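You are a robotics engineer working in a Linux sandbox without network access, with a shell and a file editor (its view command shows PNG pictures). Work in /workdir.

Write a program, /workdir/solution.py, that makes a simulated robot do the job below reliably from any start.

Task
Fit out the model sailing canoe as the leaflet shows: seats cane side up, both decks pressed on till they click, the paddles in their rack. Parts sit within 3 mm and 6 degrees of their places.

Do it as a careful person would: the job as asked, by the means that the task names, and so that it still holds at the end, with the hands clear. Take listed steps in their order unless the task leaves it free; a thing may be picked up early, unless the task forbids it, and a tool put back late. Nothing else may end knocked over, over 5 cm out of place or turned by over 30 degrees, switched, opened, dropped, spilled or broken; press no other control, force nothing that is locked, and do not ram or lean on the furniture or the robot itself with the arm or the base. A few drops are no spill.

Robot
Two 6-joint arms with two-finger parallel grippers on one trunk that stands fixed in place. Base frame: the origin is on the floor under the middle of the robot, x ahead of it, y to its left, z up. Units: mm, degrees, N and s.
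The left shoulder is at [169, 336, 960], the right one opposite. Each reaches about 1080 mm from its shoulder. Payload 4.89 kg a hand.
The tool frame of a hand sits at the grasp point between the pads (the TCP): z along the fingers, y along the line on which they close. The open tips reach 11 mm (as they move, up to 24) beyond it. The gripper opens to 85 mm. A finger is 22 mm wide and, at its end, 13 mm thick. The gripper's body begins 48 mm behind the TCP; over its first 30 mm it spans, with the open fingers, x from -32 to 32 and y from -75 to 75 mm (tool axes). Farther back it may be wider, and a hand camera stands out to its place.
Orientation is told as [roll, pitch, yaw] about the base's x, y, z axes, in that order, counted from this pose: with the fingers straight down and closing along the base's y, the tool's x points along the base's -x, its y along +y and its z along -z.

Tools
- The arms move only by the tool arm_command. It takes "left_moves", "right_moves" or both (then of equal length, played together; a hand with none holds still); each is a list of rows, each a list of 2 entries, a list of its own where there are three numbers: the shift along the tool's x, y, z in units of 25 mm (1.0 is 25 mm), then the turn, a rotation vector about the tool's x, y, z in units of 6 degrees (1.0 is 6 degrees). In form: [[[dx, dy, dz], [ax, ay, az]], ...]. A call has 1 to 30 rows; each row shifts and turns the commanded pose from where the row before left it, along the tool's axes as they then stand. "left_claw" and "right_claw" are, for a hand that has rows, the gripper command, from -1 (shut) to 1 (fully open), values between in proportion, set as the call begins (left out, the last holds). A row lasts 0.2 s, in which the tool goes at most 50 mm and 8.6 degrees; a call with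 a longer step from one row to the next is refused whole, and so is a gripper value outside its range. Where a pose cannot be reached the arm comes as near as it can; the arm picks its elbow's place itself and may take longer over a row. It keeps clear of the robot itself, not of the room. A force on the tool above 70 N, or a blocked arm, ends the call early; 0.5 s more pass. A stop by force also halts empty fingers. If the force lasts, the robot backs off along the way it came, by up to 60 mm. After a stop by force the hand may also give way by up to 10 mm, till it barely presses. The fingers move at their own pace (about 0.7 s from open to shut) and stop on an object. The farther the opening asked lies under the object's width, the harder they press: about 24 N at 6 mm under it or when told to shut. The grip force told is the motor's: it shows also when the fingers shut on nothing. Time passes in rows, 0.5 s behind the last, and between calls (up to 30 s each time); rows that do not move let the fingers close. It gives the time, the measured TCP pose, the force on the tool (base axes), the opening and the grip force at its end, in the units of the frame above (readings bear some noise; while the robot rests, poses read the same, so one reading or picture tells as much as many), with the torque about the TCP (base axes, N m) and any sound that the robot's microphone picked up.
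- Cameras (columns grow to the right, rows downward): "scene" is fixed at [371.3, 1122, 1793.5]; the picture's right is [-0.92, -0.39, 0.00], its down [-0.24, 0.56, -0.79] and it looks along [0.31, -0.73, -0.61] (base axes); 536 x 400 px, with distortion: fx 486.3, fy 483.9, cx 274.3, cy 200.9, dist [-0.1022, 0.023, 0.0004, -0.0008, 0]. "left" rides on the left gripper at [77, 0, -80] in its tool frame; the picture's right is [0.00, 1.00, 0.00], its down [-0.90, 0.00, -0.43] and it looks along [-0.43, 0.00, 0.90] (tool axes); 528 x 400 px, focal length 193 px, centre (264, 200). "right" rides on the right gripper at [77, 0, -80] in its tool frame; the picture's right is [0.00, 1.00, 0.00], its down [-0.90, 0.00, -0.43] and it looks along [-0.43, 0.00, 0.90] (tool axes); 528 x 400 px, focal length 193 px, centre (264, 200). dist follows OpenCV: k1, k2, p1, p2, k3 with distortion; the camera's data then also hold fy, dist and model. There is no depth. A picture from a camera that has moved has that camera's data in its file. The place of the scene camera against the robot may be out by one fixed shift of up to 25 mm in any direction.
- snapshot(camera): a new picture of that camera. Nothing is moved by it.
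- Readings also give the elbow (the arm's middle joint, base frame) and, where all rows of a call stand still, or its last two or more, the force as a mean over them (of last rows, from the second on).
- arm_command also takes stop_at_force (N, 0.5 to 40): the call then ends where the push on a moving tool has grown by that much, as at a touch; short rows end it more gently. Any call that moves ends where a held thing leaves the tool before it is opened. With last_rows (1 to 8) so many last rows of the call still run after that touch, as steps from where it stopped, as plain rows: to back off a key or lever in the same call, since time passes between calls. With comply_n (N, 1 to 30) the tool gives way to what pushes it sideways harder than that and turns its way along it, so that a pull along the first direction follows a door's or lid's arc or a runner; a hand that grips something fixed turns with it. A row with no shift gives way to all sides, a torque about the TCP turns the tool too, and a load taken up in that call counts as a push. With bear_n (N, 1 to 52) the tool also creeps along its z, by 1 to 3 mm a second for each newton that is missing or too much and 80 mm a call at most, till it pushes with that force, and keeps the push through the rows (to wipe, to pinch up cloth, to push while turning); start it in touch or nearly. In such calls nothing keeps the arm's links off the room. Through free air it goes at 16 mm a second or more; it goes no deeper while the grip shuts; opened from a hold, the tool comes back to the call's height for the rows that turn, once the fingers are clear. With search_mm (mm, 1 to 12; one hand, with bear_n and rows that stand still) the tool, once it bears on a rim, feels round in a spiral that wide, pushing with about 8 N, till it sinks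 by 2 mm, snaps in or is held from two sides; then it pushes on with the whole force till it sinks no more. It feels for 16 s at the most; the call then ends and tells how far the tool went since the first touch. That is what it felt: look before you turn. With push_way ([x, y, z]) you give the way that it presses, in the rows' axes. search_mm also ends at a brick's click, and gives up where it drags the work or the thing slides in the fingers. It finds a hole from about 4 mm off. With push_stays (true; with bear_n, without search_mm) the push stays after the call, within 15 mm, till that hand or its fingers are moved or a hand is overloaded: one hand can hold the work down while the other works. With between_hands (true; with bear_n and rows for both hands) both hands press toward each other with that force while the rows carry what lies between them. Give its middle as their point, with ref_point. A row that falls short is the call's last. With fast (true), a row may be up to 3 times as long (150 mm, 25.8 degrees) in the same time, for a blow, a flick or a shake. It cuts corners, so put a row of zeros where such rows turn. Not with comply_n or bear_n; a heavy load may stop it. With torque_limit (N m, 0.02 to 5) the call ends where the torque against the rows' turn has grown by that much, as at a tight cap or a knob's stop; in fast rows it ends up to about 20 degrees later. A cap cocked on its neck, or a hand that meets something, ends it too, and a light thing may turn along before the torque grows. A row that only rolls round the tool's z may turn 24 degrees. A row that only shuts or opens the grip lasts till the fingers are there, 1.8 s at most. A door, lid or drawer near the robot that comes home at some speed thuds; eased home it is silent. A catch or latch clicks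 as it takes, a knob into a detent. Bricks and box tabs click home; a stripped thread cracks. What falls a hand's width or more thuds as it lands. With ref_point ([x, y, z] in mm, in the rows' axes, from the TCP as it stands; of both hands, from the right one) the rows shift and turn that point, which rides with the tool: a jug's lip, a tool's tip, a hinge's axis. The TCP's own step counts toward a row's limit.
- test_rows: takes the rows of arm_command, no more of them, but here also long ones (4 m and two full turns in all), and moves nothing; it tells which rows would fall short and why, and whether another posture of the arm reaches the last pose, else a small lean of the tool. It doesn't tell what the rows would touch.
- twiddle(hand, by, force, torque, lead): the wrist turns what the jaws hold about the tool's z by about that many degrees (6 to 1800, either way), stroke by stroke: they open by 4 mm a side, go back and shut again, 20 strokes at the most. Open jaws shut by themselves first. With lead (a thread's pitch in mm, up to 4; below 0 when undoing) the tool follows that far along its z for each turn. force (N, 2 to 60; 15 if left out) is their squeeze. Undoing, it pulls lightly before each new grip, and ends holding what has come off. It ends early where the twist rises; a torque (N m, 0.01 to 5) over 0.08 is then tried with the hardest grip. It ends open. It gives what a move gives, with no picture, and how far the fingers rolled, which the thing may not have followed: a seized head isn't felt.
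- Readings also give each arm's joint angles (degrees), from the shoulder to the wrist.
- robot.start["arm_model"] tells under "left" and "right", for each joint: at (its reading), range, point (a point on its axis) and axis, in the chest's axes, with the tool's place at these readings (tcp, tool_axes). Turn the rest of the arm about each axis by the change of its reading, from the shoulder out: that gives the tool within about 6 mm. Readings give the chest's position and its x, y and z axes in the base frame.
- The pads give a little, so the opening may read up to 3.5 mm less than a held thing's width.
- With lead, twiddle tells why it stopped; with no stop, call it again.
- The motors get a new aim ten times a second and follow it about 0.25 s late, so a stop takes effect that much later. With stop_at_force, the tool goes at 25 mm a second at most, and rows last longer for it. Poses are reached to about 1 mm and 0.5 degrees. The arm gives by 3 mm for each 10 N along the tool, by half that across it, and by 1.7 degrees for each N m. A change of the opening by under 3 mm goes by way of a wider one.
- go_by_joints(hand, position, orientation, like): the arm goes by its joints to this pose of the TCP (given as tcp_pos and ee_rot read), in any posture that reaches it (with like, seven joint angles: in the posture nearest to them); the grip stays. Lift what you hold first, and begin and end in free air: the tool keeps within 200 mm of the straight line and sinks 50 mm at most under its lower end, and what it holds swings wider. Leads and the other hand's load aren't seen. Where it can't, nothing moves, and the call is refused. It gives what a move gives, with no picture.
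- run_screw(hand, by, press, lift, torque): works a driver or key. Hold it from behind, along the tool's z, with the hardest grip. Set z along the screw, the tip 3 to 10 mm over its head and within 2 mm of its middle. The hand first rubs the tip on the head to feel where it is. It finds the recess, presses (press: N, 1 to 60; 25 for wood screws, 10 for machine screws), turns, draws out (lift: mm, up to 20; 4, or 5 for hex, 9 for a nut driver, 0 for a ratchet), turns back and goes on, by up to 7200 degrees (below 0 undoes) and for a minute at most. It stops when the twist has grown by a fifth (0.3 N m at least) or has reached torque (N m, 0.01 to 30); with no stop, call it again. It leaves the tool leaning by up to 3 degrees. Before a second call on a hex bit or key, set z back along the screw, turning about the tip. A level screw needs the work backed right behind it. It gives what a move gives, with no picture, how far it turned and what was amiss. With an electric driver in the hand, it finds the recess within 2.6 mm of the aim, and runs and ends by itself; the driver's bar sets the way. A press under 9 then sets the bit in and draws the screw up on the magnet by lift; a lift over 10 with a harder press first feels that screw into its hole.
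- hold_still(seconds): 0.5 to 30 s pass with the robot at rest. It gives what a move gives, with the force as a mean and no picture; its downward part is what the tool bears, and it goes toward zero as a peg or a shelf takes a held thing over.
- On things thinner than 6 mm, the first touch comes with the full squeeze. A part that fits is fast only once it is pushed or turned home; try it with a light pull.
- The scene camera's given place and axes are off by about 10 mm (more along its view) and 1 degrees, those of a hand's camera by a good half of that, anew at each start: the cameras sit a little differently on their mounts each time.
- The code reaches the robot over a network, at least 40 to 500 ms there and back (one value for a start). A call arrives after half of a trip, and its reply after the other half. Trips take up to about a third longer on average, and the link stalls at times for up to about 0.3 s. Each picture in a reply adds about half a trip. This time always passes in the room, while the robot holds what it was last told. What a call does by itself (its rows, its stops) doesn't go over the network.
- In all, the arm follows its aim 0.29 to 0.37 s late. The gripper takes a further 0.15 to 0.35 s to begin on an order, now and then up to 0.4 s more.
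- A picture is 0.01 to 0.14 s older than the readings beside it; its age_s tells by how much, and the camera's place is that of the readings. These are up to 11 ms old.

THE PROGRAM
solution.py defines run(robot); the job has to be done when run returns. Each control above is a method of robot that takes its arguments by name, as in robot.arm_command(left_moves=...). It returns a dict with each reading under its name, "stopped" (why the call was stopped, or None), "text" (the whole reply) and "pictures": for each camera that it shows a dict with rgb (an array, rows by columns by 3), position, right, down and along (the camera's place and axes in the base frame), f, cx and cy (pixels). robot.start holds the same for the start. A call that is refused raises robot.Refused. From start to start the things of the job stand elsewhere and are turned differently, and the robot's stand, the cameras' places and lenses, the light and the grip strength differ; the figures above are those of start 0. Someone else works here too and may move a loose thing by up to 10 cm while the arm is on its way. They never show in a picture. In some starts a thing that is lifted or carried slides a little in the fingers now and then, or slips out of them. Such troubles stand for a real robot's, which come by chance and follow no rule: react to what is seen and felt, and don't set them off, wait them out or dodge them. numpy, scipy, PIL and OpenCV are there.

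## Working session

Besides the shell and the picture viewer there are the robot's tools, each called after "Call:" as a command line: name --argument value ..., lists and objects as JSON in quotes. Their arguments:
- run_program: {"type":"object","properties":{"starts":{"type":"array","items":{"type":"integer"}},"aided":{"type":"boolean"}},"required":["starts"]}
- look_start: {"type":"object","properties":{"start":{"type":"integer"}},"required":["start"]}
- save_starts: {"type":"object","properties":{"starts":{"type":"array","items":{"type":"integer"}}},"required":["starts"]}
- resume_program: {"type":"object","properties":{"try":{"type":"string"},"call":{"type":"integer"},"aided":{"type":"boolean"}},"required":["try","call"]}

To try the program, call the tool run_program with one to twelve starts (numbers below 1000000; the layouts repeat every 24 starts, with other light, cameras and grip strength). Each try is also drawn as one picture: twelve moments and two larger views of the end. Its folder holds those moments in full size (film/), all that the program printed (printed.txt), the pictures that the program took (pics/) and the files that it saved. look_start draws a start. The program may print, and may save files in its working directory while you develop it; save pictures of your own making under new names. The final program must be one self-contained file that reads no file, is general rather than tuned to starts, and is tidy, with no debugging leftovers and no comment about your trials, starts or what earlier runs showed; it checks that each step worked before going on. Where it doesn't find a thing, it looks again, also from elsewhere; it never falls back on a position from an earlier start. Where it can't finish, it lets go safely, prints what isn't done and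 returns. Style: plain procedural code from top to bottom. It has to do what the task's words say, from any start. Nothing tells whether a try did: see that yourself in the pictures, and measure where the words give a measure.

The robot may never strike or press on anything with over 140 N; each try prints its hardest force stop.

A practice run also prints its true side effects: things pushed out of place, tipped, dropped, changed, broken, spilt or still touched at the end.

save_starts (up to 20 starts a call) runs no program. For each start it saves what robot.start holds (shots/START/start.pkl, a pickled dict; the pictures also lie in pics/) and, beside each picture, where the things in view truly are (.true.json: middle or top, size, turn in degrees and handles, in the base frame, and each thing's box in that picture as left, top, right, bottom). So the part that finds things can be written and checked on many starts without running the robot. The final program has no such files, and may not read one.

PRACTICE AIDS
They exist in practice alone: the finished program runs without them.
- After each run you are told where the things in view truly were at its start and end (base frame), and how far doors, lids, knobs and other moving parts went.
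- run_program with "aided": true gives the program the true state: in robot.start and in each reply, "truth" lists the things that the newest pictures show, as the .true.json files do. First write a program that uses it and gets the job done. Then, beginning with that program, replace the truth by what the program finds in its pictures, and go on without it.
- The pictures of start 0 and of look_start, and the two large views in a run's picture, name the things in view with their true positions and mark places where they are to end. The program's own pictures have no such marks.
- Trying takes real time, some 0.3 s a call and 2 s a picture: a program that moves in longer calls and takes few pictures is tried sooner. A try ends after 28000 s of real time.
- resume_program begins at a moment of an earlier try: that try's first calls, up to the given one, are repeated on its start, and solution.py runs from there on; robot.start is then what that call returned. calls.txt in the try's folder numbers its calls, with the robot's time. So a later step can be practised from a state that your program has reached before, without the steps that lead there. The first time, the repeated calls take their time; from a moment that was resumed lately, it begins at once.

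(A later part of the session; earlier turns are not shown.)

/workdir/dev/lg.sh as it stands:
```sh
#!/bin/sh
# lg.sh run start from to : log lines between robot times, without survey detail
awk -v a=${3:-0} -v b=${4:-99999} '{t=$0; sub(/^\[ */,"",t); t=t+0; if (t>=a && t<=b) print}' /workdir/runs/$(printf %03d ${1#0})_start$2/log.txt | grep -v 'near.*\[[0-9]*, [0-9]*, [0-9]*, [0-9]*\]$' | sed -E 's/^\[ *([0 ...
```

View /tmp/a.png

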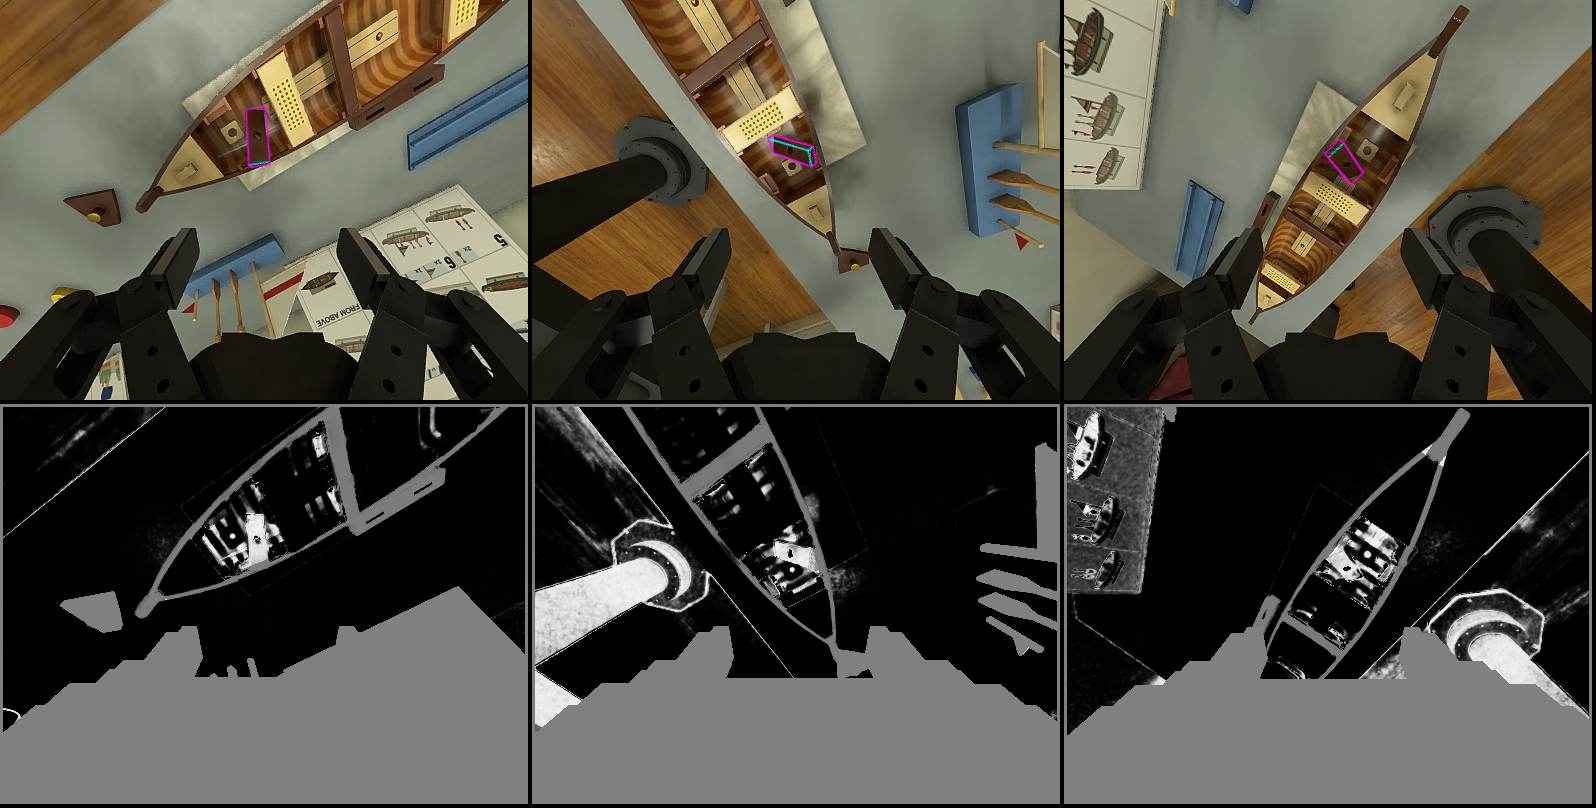

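```bash
cd /workdir && W=190 dev/lg.sh 23 21 2250 3420 | grep -E '\*\*|plan|=====|set down|take' | grep -v 'plan mast None' | cut -c1-200 | head -50; cd dev; export OMP_NUM_THREADS=1 OPENBLAS_NUM_THREADS=1; cat v3.py; python3 v3.py 23 21 256 250 251 252 253 254 255
```

```text
2250 p272] ** take failed mast gap 20.0
2319 p283] ** fallen mast found (([ 790.6, -115.9, 744.7]), [-0.82, 0.38, -0.43]) truth [([816.0, -101.0, 770.0], -115.0, 64)]
2359 p286] ** located mast True (([ 789.6, -135.4, 846.3]), [0.9, 0.07, -0.43]) truth [([816.0, -101.0, 770.0], -115.0, 64)]
2359 p286] plan mast ('left', 'cost 3.4 w 8 open 20', ([ 821.7, -189.9, 766.4, 94.7, -15.9, -214.6]), 'to', ([709.7, -87.3, 961.6, -57.2, 33. , 60. ]), 'tip 0')
2359 p286] plan mast ('left', 'cost 4.7 w 8 open 20', ([ 734.5, -104.3, 847.4, 0.7, 1.1, -33.2]), 'to', ([ 894.6, 13.5, 891.7, 24. , -62.8, -148.2]), 'tip 170')
2359 p286] ** no route right [ 400. -600. 1080.] [ 787.1 -121.6 864.2]
2392 p286] ** no route right [ 400. -600. 1080.] [ 787.1 -121.5 889. ]
2392 p286] ** travel failed left [ 734.5 -104.3 879.4] [ 401.2 600.4 1079.2]
2392 p286] ** take failed mast gap 31.6
2392 p286] ** no route right [ 400. -600. 1080.] [ 787.1 -121.5 889. ]
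2421 p286] ** no route right [ 400. -600. 1080.] [ 786.7 -121.7 914.6]
2421 p286] ** travel failed left [ 730. 420. 1030.] [ 401.2 600.4 1079.2]
2421 p286] ** no route right [ 400. -600. 1080.] [ 786.7 -121.7 914.6]
2512 p296] ** fallen mast found (([ 772.7, -107.1, 753.2]), [-0.84, 0.34, -0.43]) truth [([816.0, -101.0, 770.0], -115.0, 64)]
2535 p299] ** located mast True (([ 770.5, -110.1, 752.1]), [-0.86, 0.27, -0.43]) truth [([816.0, -101.0, 770.0], -115.0, 64)]
2535 p299] plan mast ('right', 'cost 3.0 w 8 open 20', ([ 861.2, -160.7, 763.4, -39.6, 76.1, 148. ]), 'to', ([ 709.7, -128.7, 964.6, 57.1, 33. , -60. ]), 'tip 0')
2535 p299] plan mast ('right', 'cost 4.8 w 8 open 20', ([724.4, -97.9, 853.1, 0.9, 1.3, 146.7]), 'to', ([865. , -27.9, 913.6, 8.5, -60.9, 29.7]), 'tip 160')
2574 p300] ** take failed mast gap 19.7
2639 p311] ** fallen mast found (([ 777.1, -152.5, 843.9]), [0.85, -0.3, -0.44]) truth [([816.0, -101.0, 770.0], -115.0, 64)]
2678 p314] ** located mast True (([ 806.1, -166.7, 829.1]), [0.87, -0.24, -0.43]) truth [([816.0, -101.0, 770.0], -115.0, 64)]
2678 p314] plan mast ('right', 'cost 4.4 w 8 open 20', ([ 879.3, -171.7, 751.7, -29.6, 88.8, 137.7]), 'to', ([ 709.5, -128.2, 967.3, 46.8, 27. , -60. ]), 'tip 0')
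2678 p314] plan mast ('right', 'cost 3.9 w 8 open 20', ([ 763.2, -123.2, 830.4, 0.8, 1.3, 147. ]), 'to', ([924.8, 22.8, 885.1, 6. , -62.1, 27.4]), 'tip 160')
2724 p317] take mast gap 7.7
2741 p317] set down [947.9 42.5 921. ]
2762 p320] ** located mast True (([1032.6, 29.5, 746.5]), [0.0, -1.0, -0.0]) truth [([1033.0, 30.0, 743.0], 145.0, 90)]
2762 p320] plan mast ('left', 'cost 3.0 w 8 open 20', ([1042. , 130.8, 770.1, -19.9, 13.6, 55.2]), 'to', ([697.8, -84.1, 964.6, -66. , -0. , -90. ]), 'tip 0')
2762 p320] plan mast ('right', 'cost 4.2 w 8 open 20', ([959. , 11.1, 769.8, 29.5, -20.5, 55.2]), 'to', ([ 887.8, -107.1, 768.4, 36. , 0.1, 90. ]), 'tip 90')
2810 p323] take mast gap 7.8
2823 p323] set down [ 887.7 -145. 745. ]
2846 p326] ** located mast True (([937.7, -49. , 745.7]), [-0.0, -1.0, 0.0]) truth [([938.0, -48.0, 743.0], 180.0, 90)]
2846 p326] plan mast ('left', 'cost 3.0 w 8 open 20', ([887.5, 39.3, 770. , -23.8, -0. , 90. ]), 'to', ([697.8, -84.1, 964.6, -66. , 0.1, -90.1]), 'tip 0')
2879 p329] take mast gap 7.9
2890 p330] ** aim None
2894 p331] ** aim None
2954 p340] ** aim None
2959 p341] ** aim None
2962 p341] ** insert failed
2985 p341] set down [1005.1 14.2 745. ]
3064 p352] ** fallen mast found (([897.1, 10. , 745.4]), [-0.0, 1.0, -0.01]) truth [([897.0, 9.0, 743.0], -60.0, 90)]
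3118 p355] ** located mast True (([897.4, 9.9, 745.7]), [-0.0, -1.0, -0.0]) truth [([897.0, 9.0, 743.0], -60.0, 90)]
3118 p355] plan mast ('right', 'cost 3.0 w 8 open 20', ([845.6, -77.6, 769.5, 12. , -20.9, 29.9]), 'to', ([ 709.7, -128.7, 964.6, 57.2, 33. , -60. ]), 'tip 0')
3155 p358] take mast gap 8.0
3207 p363] ** not in place mast [ -0.5 0.3 -1.5 -3. 1.5 -60. ]
3207 p363] plan mast ('right', 'cost 0.0 w 8 open 20', ([ 706.3, -101.6, 974.5, -1.8, 2.7, -60. ]), 'to', ([ 697.8, -108. , 976.4, -0. , -0. , 0. ]), 'tip 0')
3234 p366] take mast gap 8.1
3262 p369] ** not home share 0.87/482 SLID [-0.1 0. 0.4 -0. -0.7 4. ]
3304 p374] ===== mast
3320 p376] plan pennant ('right', 'cost 0.5 w 6 open 18', ([ 843.7, -402.3, 834.7, 4.4, 11.4, -4.3]), 'to', ([695.6, 187. , 912.6, 0. , -12. , 180. ]), 'tip 0')
3340 p379] take pennant gap 6.0
3389 p384] ===== pennant
# v3.py run start worldk k... : whole pictures with all believed poses
from lib import *
d='/workdir/runs/%03d_start%s'%(int(sys.argv[1]),sys.argv[2]);ims=[];w,_=rv(d,int(sys.argv[3]))
for k in map(int,sys.argv[4:]):
    v=rv(d,k)[1]
    ims.append(label(draw(w,v,{n:T for n,T in w['poses'].items() if not os.environ.get('N') or n in os.environ['N'].split(',')},float(os.environ.get('S',1)),None),k))
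cv2.imwrite('/tmp/a.png',tile(ims,int(os.environ.get('C',2))))
```

View /tmp/a.png

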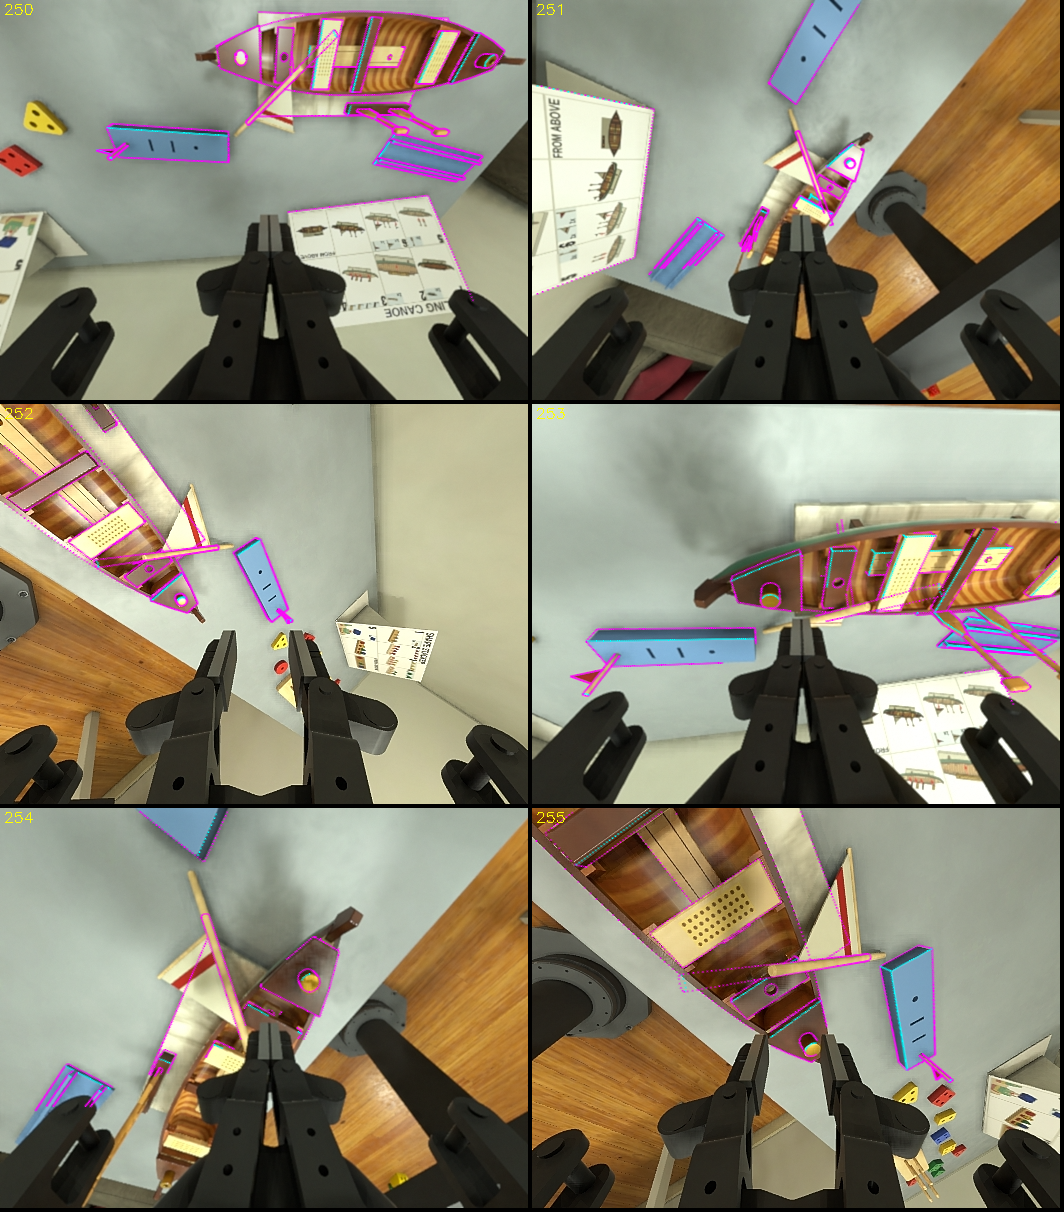

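```bash
cd /workdir; ls; wc -l src/*.py; cat build.sh; cat src/a_geometry.py src/b_models.py
```

```text
__pycache__
build.sh
dev
old
pics
runs
shots
show_truth.py
solution.py
src
start0
tab.py
  205 src/a_geometry.py
  161 src/b_models.py
  336 src/c_vision.py
  266 src/d_arms.py
  354 src/e_finding.py
  191 src/f_planning.py
  377 src/g_job.py
 1890 total
#!/bin/sh
cd /workdir
cat src/[a-y]_*.py > solution.py
[ "$1" = dev ] && cat dev/wrap.py >> solution.py
[ -n "$2" ] && cat "$2" >> solution.py
python3 -m py_compile solution.py && wc -l solution.py
"""Fits out the model sailing canoe, in the order of its leaflet.

Every thing on the table has a small model made of convex solids. The hand cameras find each
model by its colours and then fit its edges; a planner picks grips and paths that the arms can
reach and that touch nothing. Lengths are in mm, angles in degrees, poses are 4 x 4 matrices.
"""
import functools
import itertools
import re

import cv2
import numpy as np
from scipy.spatial import ConvexHull, cKDTree
from scipy.spatial.transform import Rotation


# ---------------------------------------------------------------- poses

def shift(x=0.0, y=0.0, z=0.0):
    pose = np.eye(4)
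    pose[:3, 3] = x, y, z
    return pose


def spin(vector):
    pose = np.eye(4)
    pose[:3, :3] = Rotation.from_rotvec(np.radians(vector)).as_matrix()
    return pose


def turn(axis, degrees):
    return spin(np.eye(3)["xyz".index(axis)] * degrees)


def inverse(pose):
    return np.linalg.inv(pose)


def moved(pose, points):
    return np.asarray(points, float) @ pose[:3, :3].T + pose[:3, 3]


def rotation_vector(matrix):
    return Rotation.from_matrix(matrix[:3, :3]).as_rotvec(degrees=True)


def nudged(pose, step):
    """The pose shifted by step[:3] and turned about its own origin by step[3:], in base axes."""
    result = spin(step[3:]) @ pose
    result[:3, 3] = pose[:3, 3] + step[:3]
    return result


def difference(pose, other):
    """The step that takes other to pose."""
    return np.r_[pose[:3, 3] - other[:3, 3], rotation_vector(pose[:3, :3] @ other[:3, :3].T)]


def apart(pose, other):
    """Distance and angle between two poses."""
    step = difference(pose, other)
    return np.linalg.norm(step[:3]), np.linalg.norm(step[3:])


def heading(pose):
    return np.degrees(np.arctan2(pose[1, 0], pose[0, 0]))


def unit(vectors):
    return vectors / np.maximum(np.linalg.norm(vectors, axis=-1, keepdims=True), 1e-9)


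def frame_of(origin, y, z):
    pose = shift(*origin)
    pose[:3, :3] = np.c_[np.cross(y, z), y, z]
    return pose


def levelled(pose, point):
    """The pose tipped about one of its points till that axis of it which is most nearly upright is quite so."""
    axis = pose[:3, np.abs(pose[2, :3]).argmax()]
    way = np.cross(axis, (0, 0, np.sign(axis[2])))
    tip = unit(way) * np.degrees(np.arcsin(np.linalg.norm(way)))
    return nudged(pose @ shift(*point), np.r_[0, 0, 0, tip]) @ inverse(shift(*point))


# ---------------------------------------------------------------- models

def box(xs, ys, zs):
    return np.array(list(itertools.product(xs, ys, zs)), float)


def prism(outline, zs):
    return np.array([(x, y, z) for x, y in outline for z in zs], float)


def circle(x, y, radius, sides=16):
    angles = (np.arange(sides) + 0.5) * 2 * np.pi / sides
    return np.c_[x + radius * np.cos(angles), y + radius * np.sin(angles)]


def rectangle(x0, x1, y0, y1):
    return np.array([(x0, y0), (x1, y0), (x1, y1), (x0, y1)], float)


def spaced(start, end, step):
    count = max(1, int(round(np.linalg.norm(end - start) / step)))
    return start + (np.arange(count)[:, None] + 0.5) / count * (end - start)


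def thinned(points, cell):
    return points[np.unique((points / cell).round(), axis=0, return_index=True)[1]]


def line(points, z, paint, closed=True, rim=False):
    """Edges of a level patch whose paint lies left of the points; a rim counts only as an outline."""
    points = np.c_[points, np.full(len(points), z)]
    ends = np.roll(points, -1, 0) if closed else points[1:]
    up = np.array([0.0, 0.0, 1.0])
    return [(a, b, up, unit(np.cross(b - a, up)) if rim else up, paint, "round" if rim else "patch")
            for a, b in zip(points, ends)]


def model(solids, lines=(), rough=(), step=3.0, bevel=0.0, sunk=-np.inf):
    """Samples faces and edges of convex solids, given as (corners, paint).

    Rough solids give no edges; faces below the height sunk mostly stand in a hole and give no colour.
    """
    planes, faces, edges, frame = [], [], list(lines), []
    for number, (corners, paint) in enumerate([*solids, *rough]):
        hull = ConvexHull(corners)
        planes.append(np.unique(hull.equations.round(6), axis=0))
        for index, triangle in enumerate(hull.simplices):
            a, b, c = corners[triangle]
            normal = hull.equations[index, :3]
            area = np.linalg.norm(np.cross(b - a, c - a)) / 2
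            count = int(np.ceil(area / step ** 2))
            mix = (0.3 + np.outer(np.arange(count), [0.754878, 0.569840])) % 1
            mix = np.where(mix.sum(1, keepdims=True) > 1, 1 - mix, mix)
            faces += [(*point, *normal, area / count, PAINTS.index(paint)) for point in a + mix @ [b - a, c - a]]
            for side, neighbour in enumerate(hull.neighbors[index]):
                other = hull.equations[neighbour, :3]
                if neighbour > index and normal @ other < 0.9999:
                    start, end = corners[np.delete(triangle, side)]
                    if np.cross(end - start, normal) @ other < 0:
                        start, end = end, start
                    frame += [start, end, *spaced(start, end, step)]
                    if number < len(solids):
                        edges.append((start, end, normal, other, paint, "sharp" if normal @ other < 0.7 else "round"))
    samples = np.array([(*point, *unit(end - start), *left, *right, PAINTS.index(paint), EDGE_KINDS.index(kind), number)
                        for number, (start, end, left, right, paint, kind) in enumerate(edges)
                        for point in spaced(start, end, 0.7 * step)]).reshape(-1, 15)
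    faces, frame, pieces = np.array(faces), np.array(frame), [corners for corners, _ in [*solids, *rough]]
    shape = {"planes": np.vstack(planes), "firsts": np.cumsum([0] + [len(p) for p in planes[:-1]]),
             "corners": np.vstack(pieces), "bevel": bevel, "paints": [PAINTS.index(paint) for _, paint in [*solids, *rough]],
             "solids": np.split(np.arange(sum(map(len, pieces))), np.cumsum([len(p) for p in pieces[:-1]]))}
    faces = faces[depth_in(shape, faces[:, :3] + 0.2 * faces[:, 3:6]) < 0]
    over, left, right = (depth_in(shape, samples[:, :3] + 0.3 * (a * samples[:, 6:9] + b * samples[:, 9:12])) > 0.1
                         for a, b in ((1, 1), (1, -1), (-1, 1)))
    drawn = samples[:, 14] < len(lines)
    shape["edges"] = samples[drawn | ~(over | left | right) | over & (left != right)]
    shape["faces"] = faces[(faces[:, 7] > 0) & (faces[:, 2] > sunk)]
    cloud = np.vstack([frame, faces[:, :3]])
    shape["cloud"], shape["coarse cloud"] = thinned(cloud, 0.6 * step), thinned(cloud, 5.0)
    shape["middle"] = (cloud.min(0) + cloud.max(0)) / 2
    shape["radius"] = np.linalg.norm(cloud - shape["middle"], axis=1).max()
    pick_samples(shape)
    return shape


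def pick_samples(shape, count=110):
    """A few faces, evenly by area, and a few edges: enough to score a pose by colour."""
    area = np.cumsum(shape["faces"][:, 6])
    shape["few faces"] = shape["faces"][np.searchsorted(area, (np.arange(count) + 0.5) / count * area[-1])]
    edges = shape["edges"][shape["edges"][:, 13] < 2]
    edges = edges[~hidden_by(shape, np.eye(4), np.array([0, 0, -9000.0]), halo_of(edges))]
    shape["few edges"] = edges[np.linspace(0, len(edges) - 1, count).astype(int)]


def halo_of(edges):
    """Points a little outside the edges."""
    return edges[:, :3] + 3.5 * unit(edges[:, 6:9] + edges[:, 9:12])


def depth_in(shape, points):
    """How deep each point lies in the shape; negative outside it."""
    heights = points @ shape["planes"][:, :3].T + shape["planes"][:, 3]
    return -np.maximum.reduceat(heights, shape["firsts"], axis=1).min(1)


def hidden_by(shape, pose, eye, points):
    """Which points the shape hides from the eye."""
    back = inverse(pose)
    points, eye = moved(back, points), moved(back, eye)
    near = np.linalg.norm(np.cross(unit(points - eye), shape["middle"] - eye), axis=1) < shape["radius"]
    normals, offsets = shape["planes"][:, :3], shape["planes"][:, 3] + 0.25
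    at_point, at_eye = points[near] @ normals.T + offsets, normals @ eye + offsets
    crossing = at_point / np.where(np.abs(at_point - at_eye) < 1e-9, 1e-9, at_point - at_eye)
    enter = np.where(at_point > 0, np.where(at_eye > 0, 2.0, crossing), 0.0)
    leave = np.where((at_eye > 0) & (at_point <= 0), crossing, 1.0)
    hidden = np.zeros(len(points), bool)
    hidden[near] = (np.maximum.reduceat(enter, shape["firsts"], axis=1)
                    < np.minimum.reduceat(leave, shape["firsts"], axis=1)).any(1)
    return hidden


# ---------------------------------------------------------------- the kit

PAINTS = [None, "table", "tan", "brown", "brass", "blue", "ash", "cedar", "white", "red", "dark"]
EDGE_KINDS = ["sharp", "round", "patch"]
TABLE_HEIGHT = 740.0
WORK_AREA = np.array([(560, -800), (1250, 700)])
GUNWALE = 74.0


def beam(y):
    """Half the hull's width at the gunwale, y from its middle."""
    return 46.0 * (1 - (np.abs(y) / 228.2) ** 2.4)


def hull_model():
    """Origin on the table under the hull's middle; x points to the rack, y to the stern."""
    rough, lines = [], []
    section = [(0.0, 39.5), (0.5, 39.5), (0.78, 43.0), (0.94, 54.0), (1.0, 70.0)]
    for side, y0 in itertools.product((-1, 1), range(-150, 150, 50)):
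        for (f0, z0), (f1, z1) in zip(section, section[1:]):
            rough.append((np.array([(side * (f * (beam(y) - 2.3) + out * f), y, z - out * (1.01 - f))
                                    for y in (y0, y0 + 50) for f, z in ((f0, z0), (f1, z1)) for out in (0, 3.5)]), "cedar"))
        rough.append((prism([(side * (beam(y) + out), y) for y in (y0, y0 + 50) for out in (-2.2, 2)], (70, GUNWALE)), "brown"))
    for end in (-1, 1):
        ys = end * np.linspace(150, 209, 6)
        rough.append((prism([(side * (beam(y) - 2.4), y) for y in ys for side in (-1, 1)], (72, GUNWALE)), "tan"))
        rough.append((prism([(side * (beam(y) + 2), y) for y in ys for side in (-1, 1)], (48, GUNWALE - 0.1)), "brown"))
        rough.append((box((-4.5, 4.5), (end * 167, end * 187), (GUNWALE, 78.5)), "tan"))
        rough.append((np.array([(x, end * y, z) for x in (-4, 4) for y, z in ((210, 50), (210, 76), (228, 98), (237, 95), (228, 60))]), "brown"))
        rough.append((prism(circle(0, end * 55, 2.2, 6), (39.5, 50)), "brass"))
        plate = [(-end * (beam(y) - 2.4), y) for y in ys[::-1]] + [(end * (beam(y) - 2.4), y) for y in ys]
        lines += line(np.array(plate), GUNWALE, "tan", closed=False)
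        ys = end * np.linspace(-210, 210, 29)
        lines += line(np.c_[end * (beam(ys) + 2), ys], GUNWALE, "brown", closed=False, rim=True)
    for y in (48, 112):
        lines += line(rectangle(79.5, 84.5, y - 12.5, y + 12.5), 35.5, "dark")
    lines += line(circle(0, -118, 5.0, 8)[::-1], 49.2, "tan")
    for xs, ys, zs, paint in (((-9.8, 9.8), (-127.8, -108.2), (39.5, 49.2), "tan"),
                              ((-47.7, 96.7), (-149.6, 149.6), (0, 17.0), "white")):
        rough.append((box(xs, ys, zs), paint))
        lines += line(rectangle(*xs, *ys), zs[1], paint, rim=True)
    shape = model([(box((73.3, 90.7), (20.4, 139.6), (17.0, 35.5)), "brown")], lines, rough, step=4.0)
    faces = shape["faces"][shape["faces"][:, 5] > 0.5]
    shape["faces"] = faces[~hidden_by(shape, np.eye(4), np.array([0, 0, 900.0]), faces[:, :3])]
    pick_samples(shape, 250)
    pockets = [(box((side * x, side * beam(y)), (y - half, y + half), (60, GUNWALE)), "cedar") for side in (-1, 1)
               for x, y, half in ((26, 112, 16.5), (38, 0, 10.5), (34.5, -58, 16.5), (24.5, -118, 13.5))]
    shape["cloud"] = np.vstack([shape["cloud"], model(pockets, step=4.0)["cloud"]])
    return shape


def plank_model(length, width, thickness, paint, bevel, holes=(), radius=0.0):
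    """Origin in the middle; x runs along it."""
    solid = box((-length / 2, length / 2), (-width / 2, width / 2), (-thickness / 2, thickness / 2))
    lines = [edge for x in holes for edge in line(circle(x, 0, radius, 8)[::-1], thickness / 2, paint)]
    return model([(solid, paint)], lines, step=2.5, bevel=bevel)


def deck_model(knob):
    """Origin under the knob; x points to the narrow end."""
    outline = [(y - 177, side * (beam(y) + 2)) for y in (151, 179, 207) for side in (-1, 1)]
    return model([(prism(outline, (0.2, 7.9)), "brown"), (prism(circle(0, 0, knob), (7.9, 24)), "brass")],
                 step=2.5, bevel=1.3)


def paddle_model():
    """Origin at the blade's end; the blade is wide along x."""
    blade = np.vstack([box((-12, 12), (-2, 2), (0, 42)), box((-3, 3), (-2, 2), (64, 64))])
    handle = np.vstack([box((-x, x), (-y, y), (125.5 - z, 125.5 + z)) for x, y, z in ((9, 2.5, 4), (7.5, 4, 4), (7.5, 2.5, 5.5))])
    return model([(blade, "ash"), (prism(circle(0, 0, 3, 12), (64, 120)), "ash"), (handle, "ash")], step=2.5, bevel=0.5, sunk=30)


def mast_model():
    """Origin at the foot; the sail points along x."""
    boom = prism(circle(-69, 0, 2.5, 8), (4, 104)) @ turn("y", 90)[:3, :3].T
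    sail = np.array([(x, y, z) for x, z in ((4, 72), (102, 72), (4, 167)) for y in (-0.4, 0.4)])
    return model([(prism(circle(0, 0, 4, 12), (0, 190)), "tan"), (boom, "tan")], rough=[(sail, None)], step=3.0, sunk=40)


def pennant_model():
    """Origin at the foot; the flag points along x."""
    flag = np.array([(x, y, z) for x, z in ((3, 41), (34, 51), (3, 61)) for y in (-0.4, 0.4)])
    return model([(prism(circle(0, 0, 3, 12), (0, 75)), "tan"), (flag, "red")], step=2.0, sunk=16)


def rest_model():
    rails = [(box((-140, 140), (y - 3, y + 3), (6, 16)), "blue") for y in (-24, 24)]
    return model([(box((-140, 140), (-40, 40), (1, 6)), "blue"), *rails], step=4.0)


def block_model():
    return model([(box((-110, 110), (-30, 30), (0, 22)), "blue")], step=4.0)


def leaflet_model():
    """A tent card; its printed side faces -x."""
    front, whole = (np.array([(x, y, z) for x, z in section for y in (-210, 210)]) for section in
                    (((-96, 0), (57, 265), (58, 263), (-94, 0)), ((-93, 0), (58, 262), (96, 0))))
    shape = model([(front, "white")], rough=[(whole, None)], step=10.0)
    shape["faces"] = shape["faces"][shape["faces"][:, 3] < 0]
    pick_samples(shape)
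    return shape


def gripper_boxes(gap):
    """Middles and half sizes of the boxes that make up a hand, in its tool frame."""
    tip, inner = finger_tip(gap), gap / 2
    outer = min(inner + 44, 76)
    sided = [(11, inner, inner + 7, tip - 37.5, tip), (11, inner, inner + 13.5, tip - 37.5, tip - 6),
             (19.5, inner, inner + 14, tip - 60, tip - 38), (13.5, inner, inner + 22, tip - 60, tip - 37),
             (13.5, inner, inner + 32, tip - 60, tip - 44), (15, inner, outer, tip - 80, tip - 54),
             (19.5, 20, max(outer, 68), -95, tip - 72)]
    spans = [(-x, x, *sorted((side * y0, side * y1)), z0, z1) for x, y0, y1, z0, z1 in sided for side in (-1, 1)]
    spans += [(-32, 32, -40, 40, -103, -48), (-56, -32, -19, 19, -120, -83), (38, 99, -15, 15, -120, -83),
              (-40, 40, -40, 40, -200, -103)]
    spans = np.array(spans, float).reshape(-1, 3, 2)
    return spans.mean(2), (spans[..., 1] - spans[..., 0]) / 2


def finger_tip(gap):
    """How far the finger tips reach beyond the TCP."""
    return float(np.interp(gap, [0, 14, 25, 34, 42, 64, 85], [24.2, 24.2, 23.8, 23.1, 22.1, 17.8, 10.6]))


def build_shapes():
    paddle = paddle_model()
    return {"hull": hull_model(), "rest": rest_model(), "block": block_model(), "leaflet": leaflet_model(),
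            "floor board": plank_model(149.6, 25.7, 9, "tan", 0.6, (-55, 55), 3.15),
            "short seat": plank_model(62.7, 25.9, 8, "tan", 1.3), "long seat": plank_model(79, 25.9, 8, "tan", 1.3),
            "yoke": plank_model(85.7, 14, 8, "brown", 1.5), "mast thwart": plank_model(61, 20, 8, "brown", 1.2, (0,), 5.2),
            "bow deck": deck_model(7.5), "stern deck": deck_model(8.0),
            "fore paddle": paddle, "aft paddle": paddle, "mast": mast_model(), "pennant": pennant_model()}


# How the tall parts stand in their block.
IN_BLOCK = {"mast": shift(-45, 0, 6) @ turn("z", 180) @ turn("y", 3.6),
            "fore paddle": shift(0, 0, 6) @ turn("z", 90) @ turn("x", -2),
            "aft paddle": shift(41, 0, 6) @ turn("z", 90) @ turn("x", -2),
            "pennant": shift(85.5, 0, 6) @ turn("y", 2.3)}


# Each part in the leaflet's order: its pose in the hull, and how far it sinks in.
PLACES = {"floor board": (shift(0, 0, 44) @ turn("z", 90), 10.5),
          "short seat": (shift(0, 112, 73), 5.0),
          "yoke": (shift(0, 0, 73), 5.0),
          "long seat": (shift(0, -58, 73), 5.0),
          "mast thwart": (shift(0, -118, 73), 5.0),
          "bow deck": (shift(0, -177, GUNWALE) @ turn("z", -90), 4.5),
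          "stern deck": (shift(0, 177, GUNWALE) @ turn("z", 90), 4.5),
          "aft paddle": (shift(82, 112, 20.5) @ turn("z", 90), 15.0),
          "fore paddle": (shift(82, 48, 20.5) @ turn("z", 90), 15.0),
          "mast": (shift(0, -118, 40) @ turn("z", 90), 37.0),
          "pennant": (shift(0, 177, 83) @ turn("z", 90), 15.0)}
# How far a pole leans toward its cloth when it stands in its place, and which later part holds an earlier one in.
LEANS = {"mast": 2.4, "pennant": 1.5}
HELD_IN_BY = {"floor board": "yoke", "mast thwart": "mast", "stern deck": "pennant"}
SEATS = ["long seat", "short seat"]
PLANKS = ["floor board", *SEATS, "yoke", "mast thwart"]
DECKS = ["bow deck", "stern deck"]
PADDLES = ["fore paddle", "aft paddle"]
```

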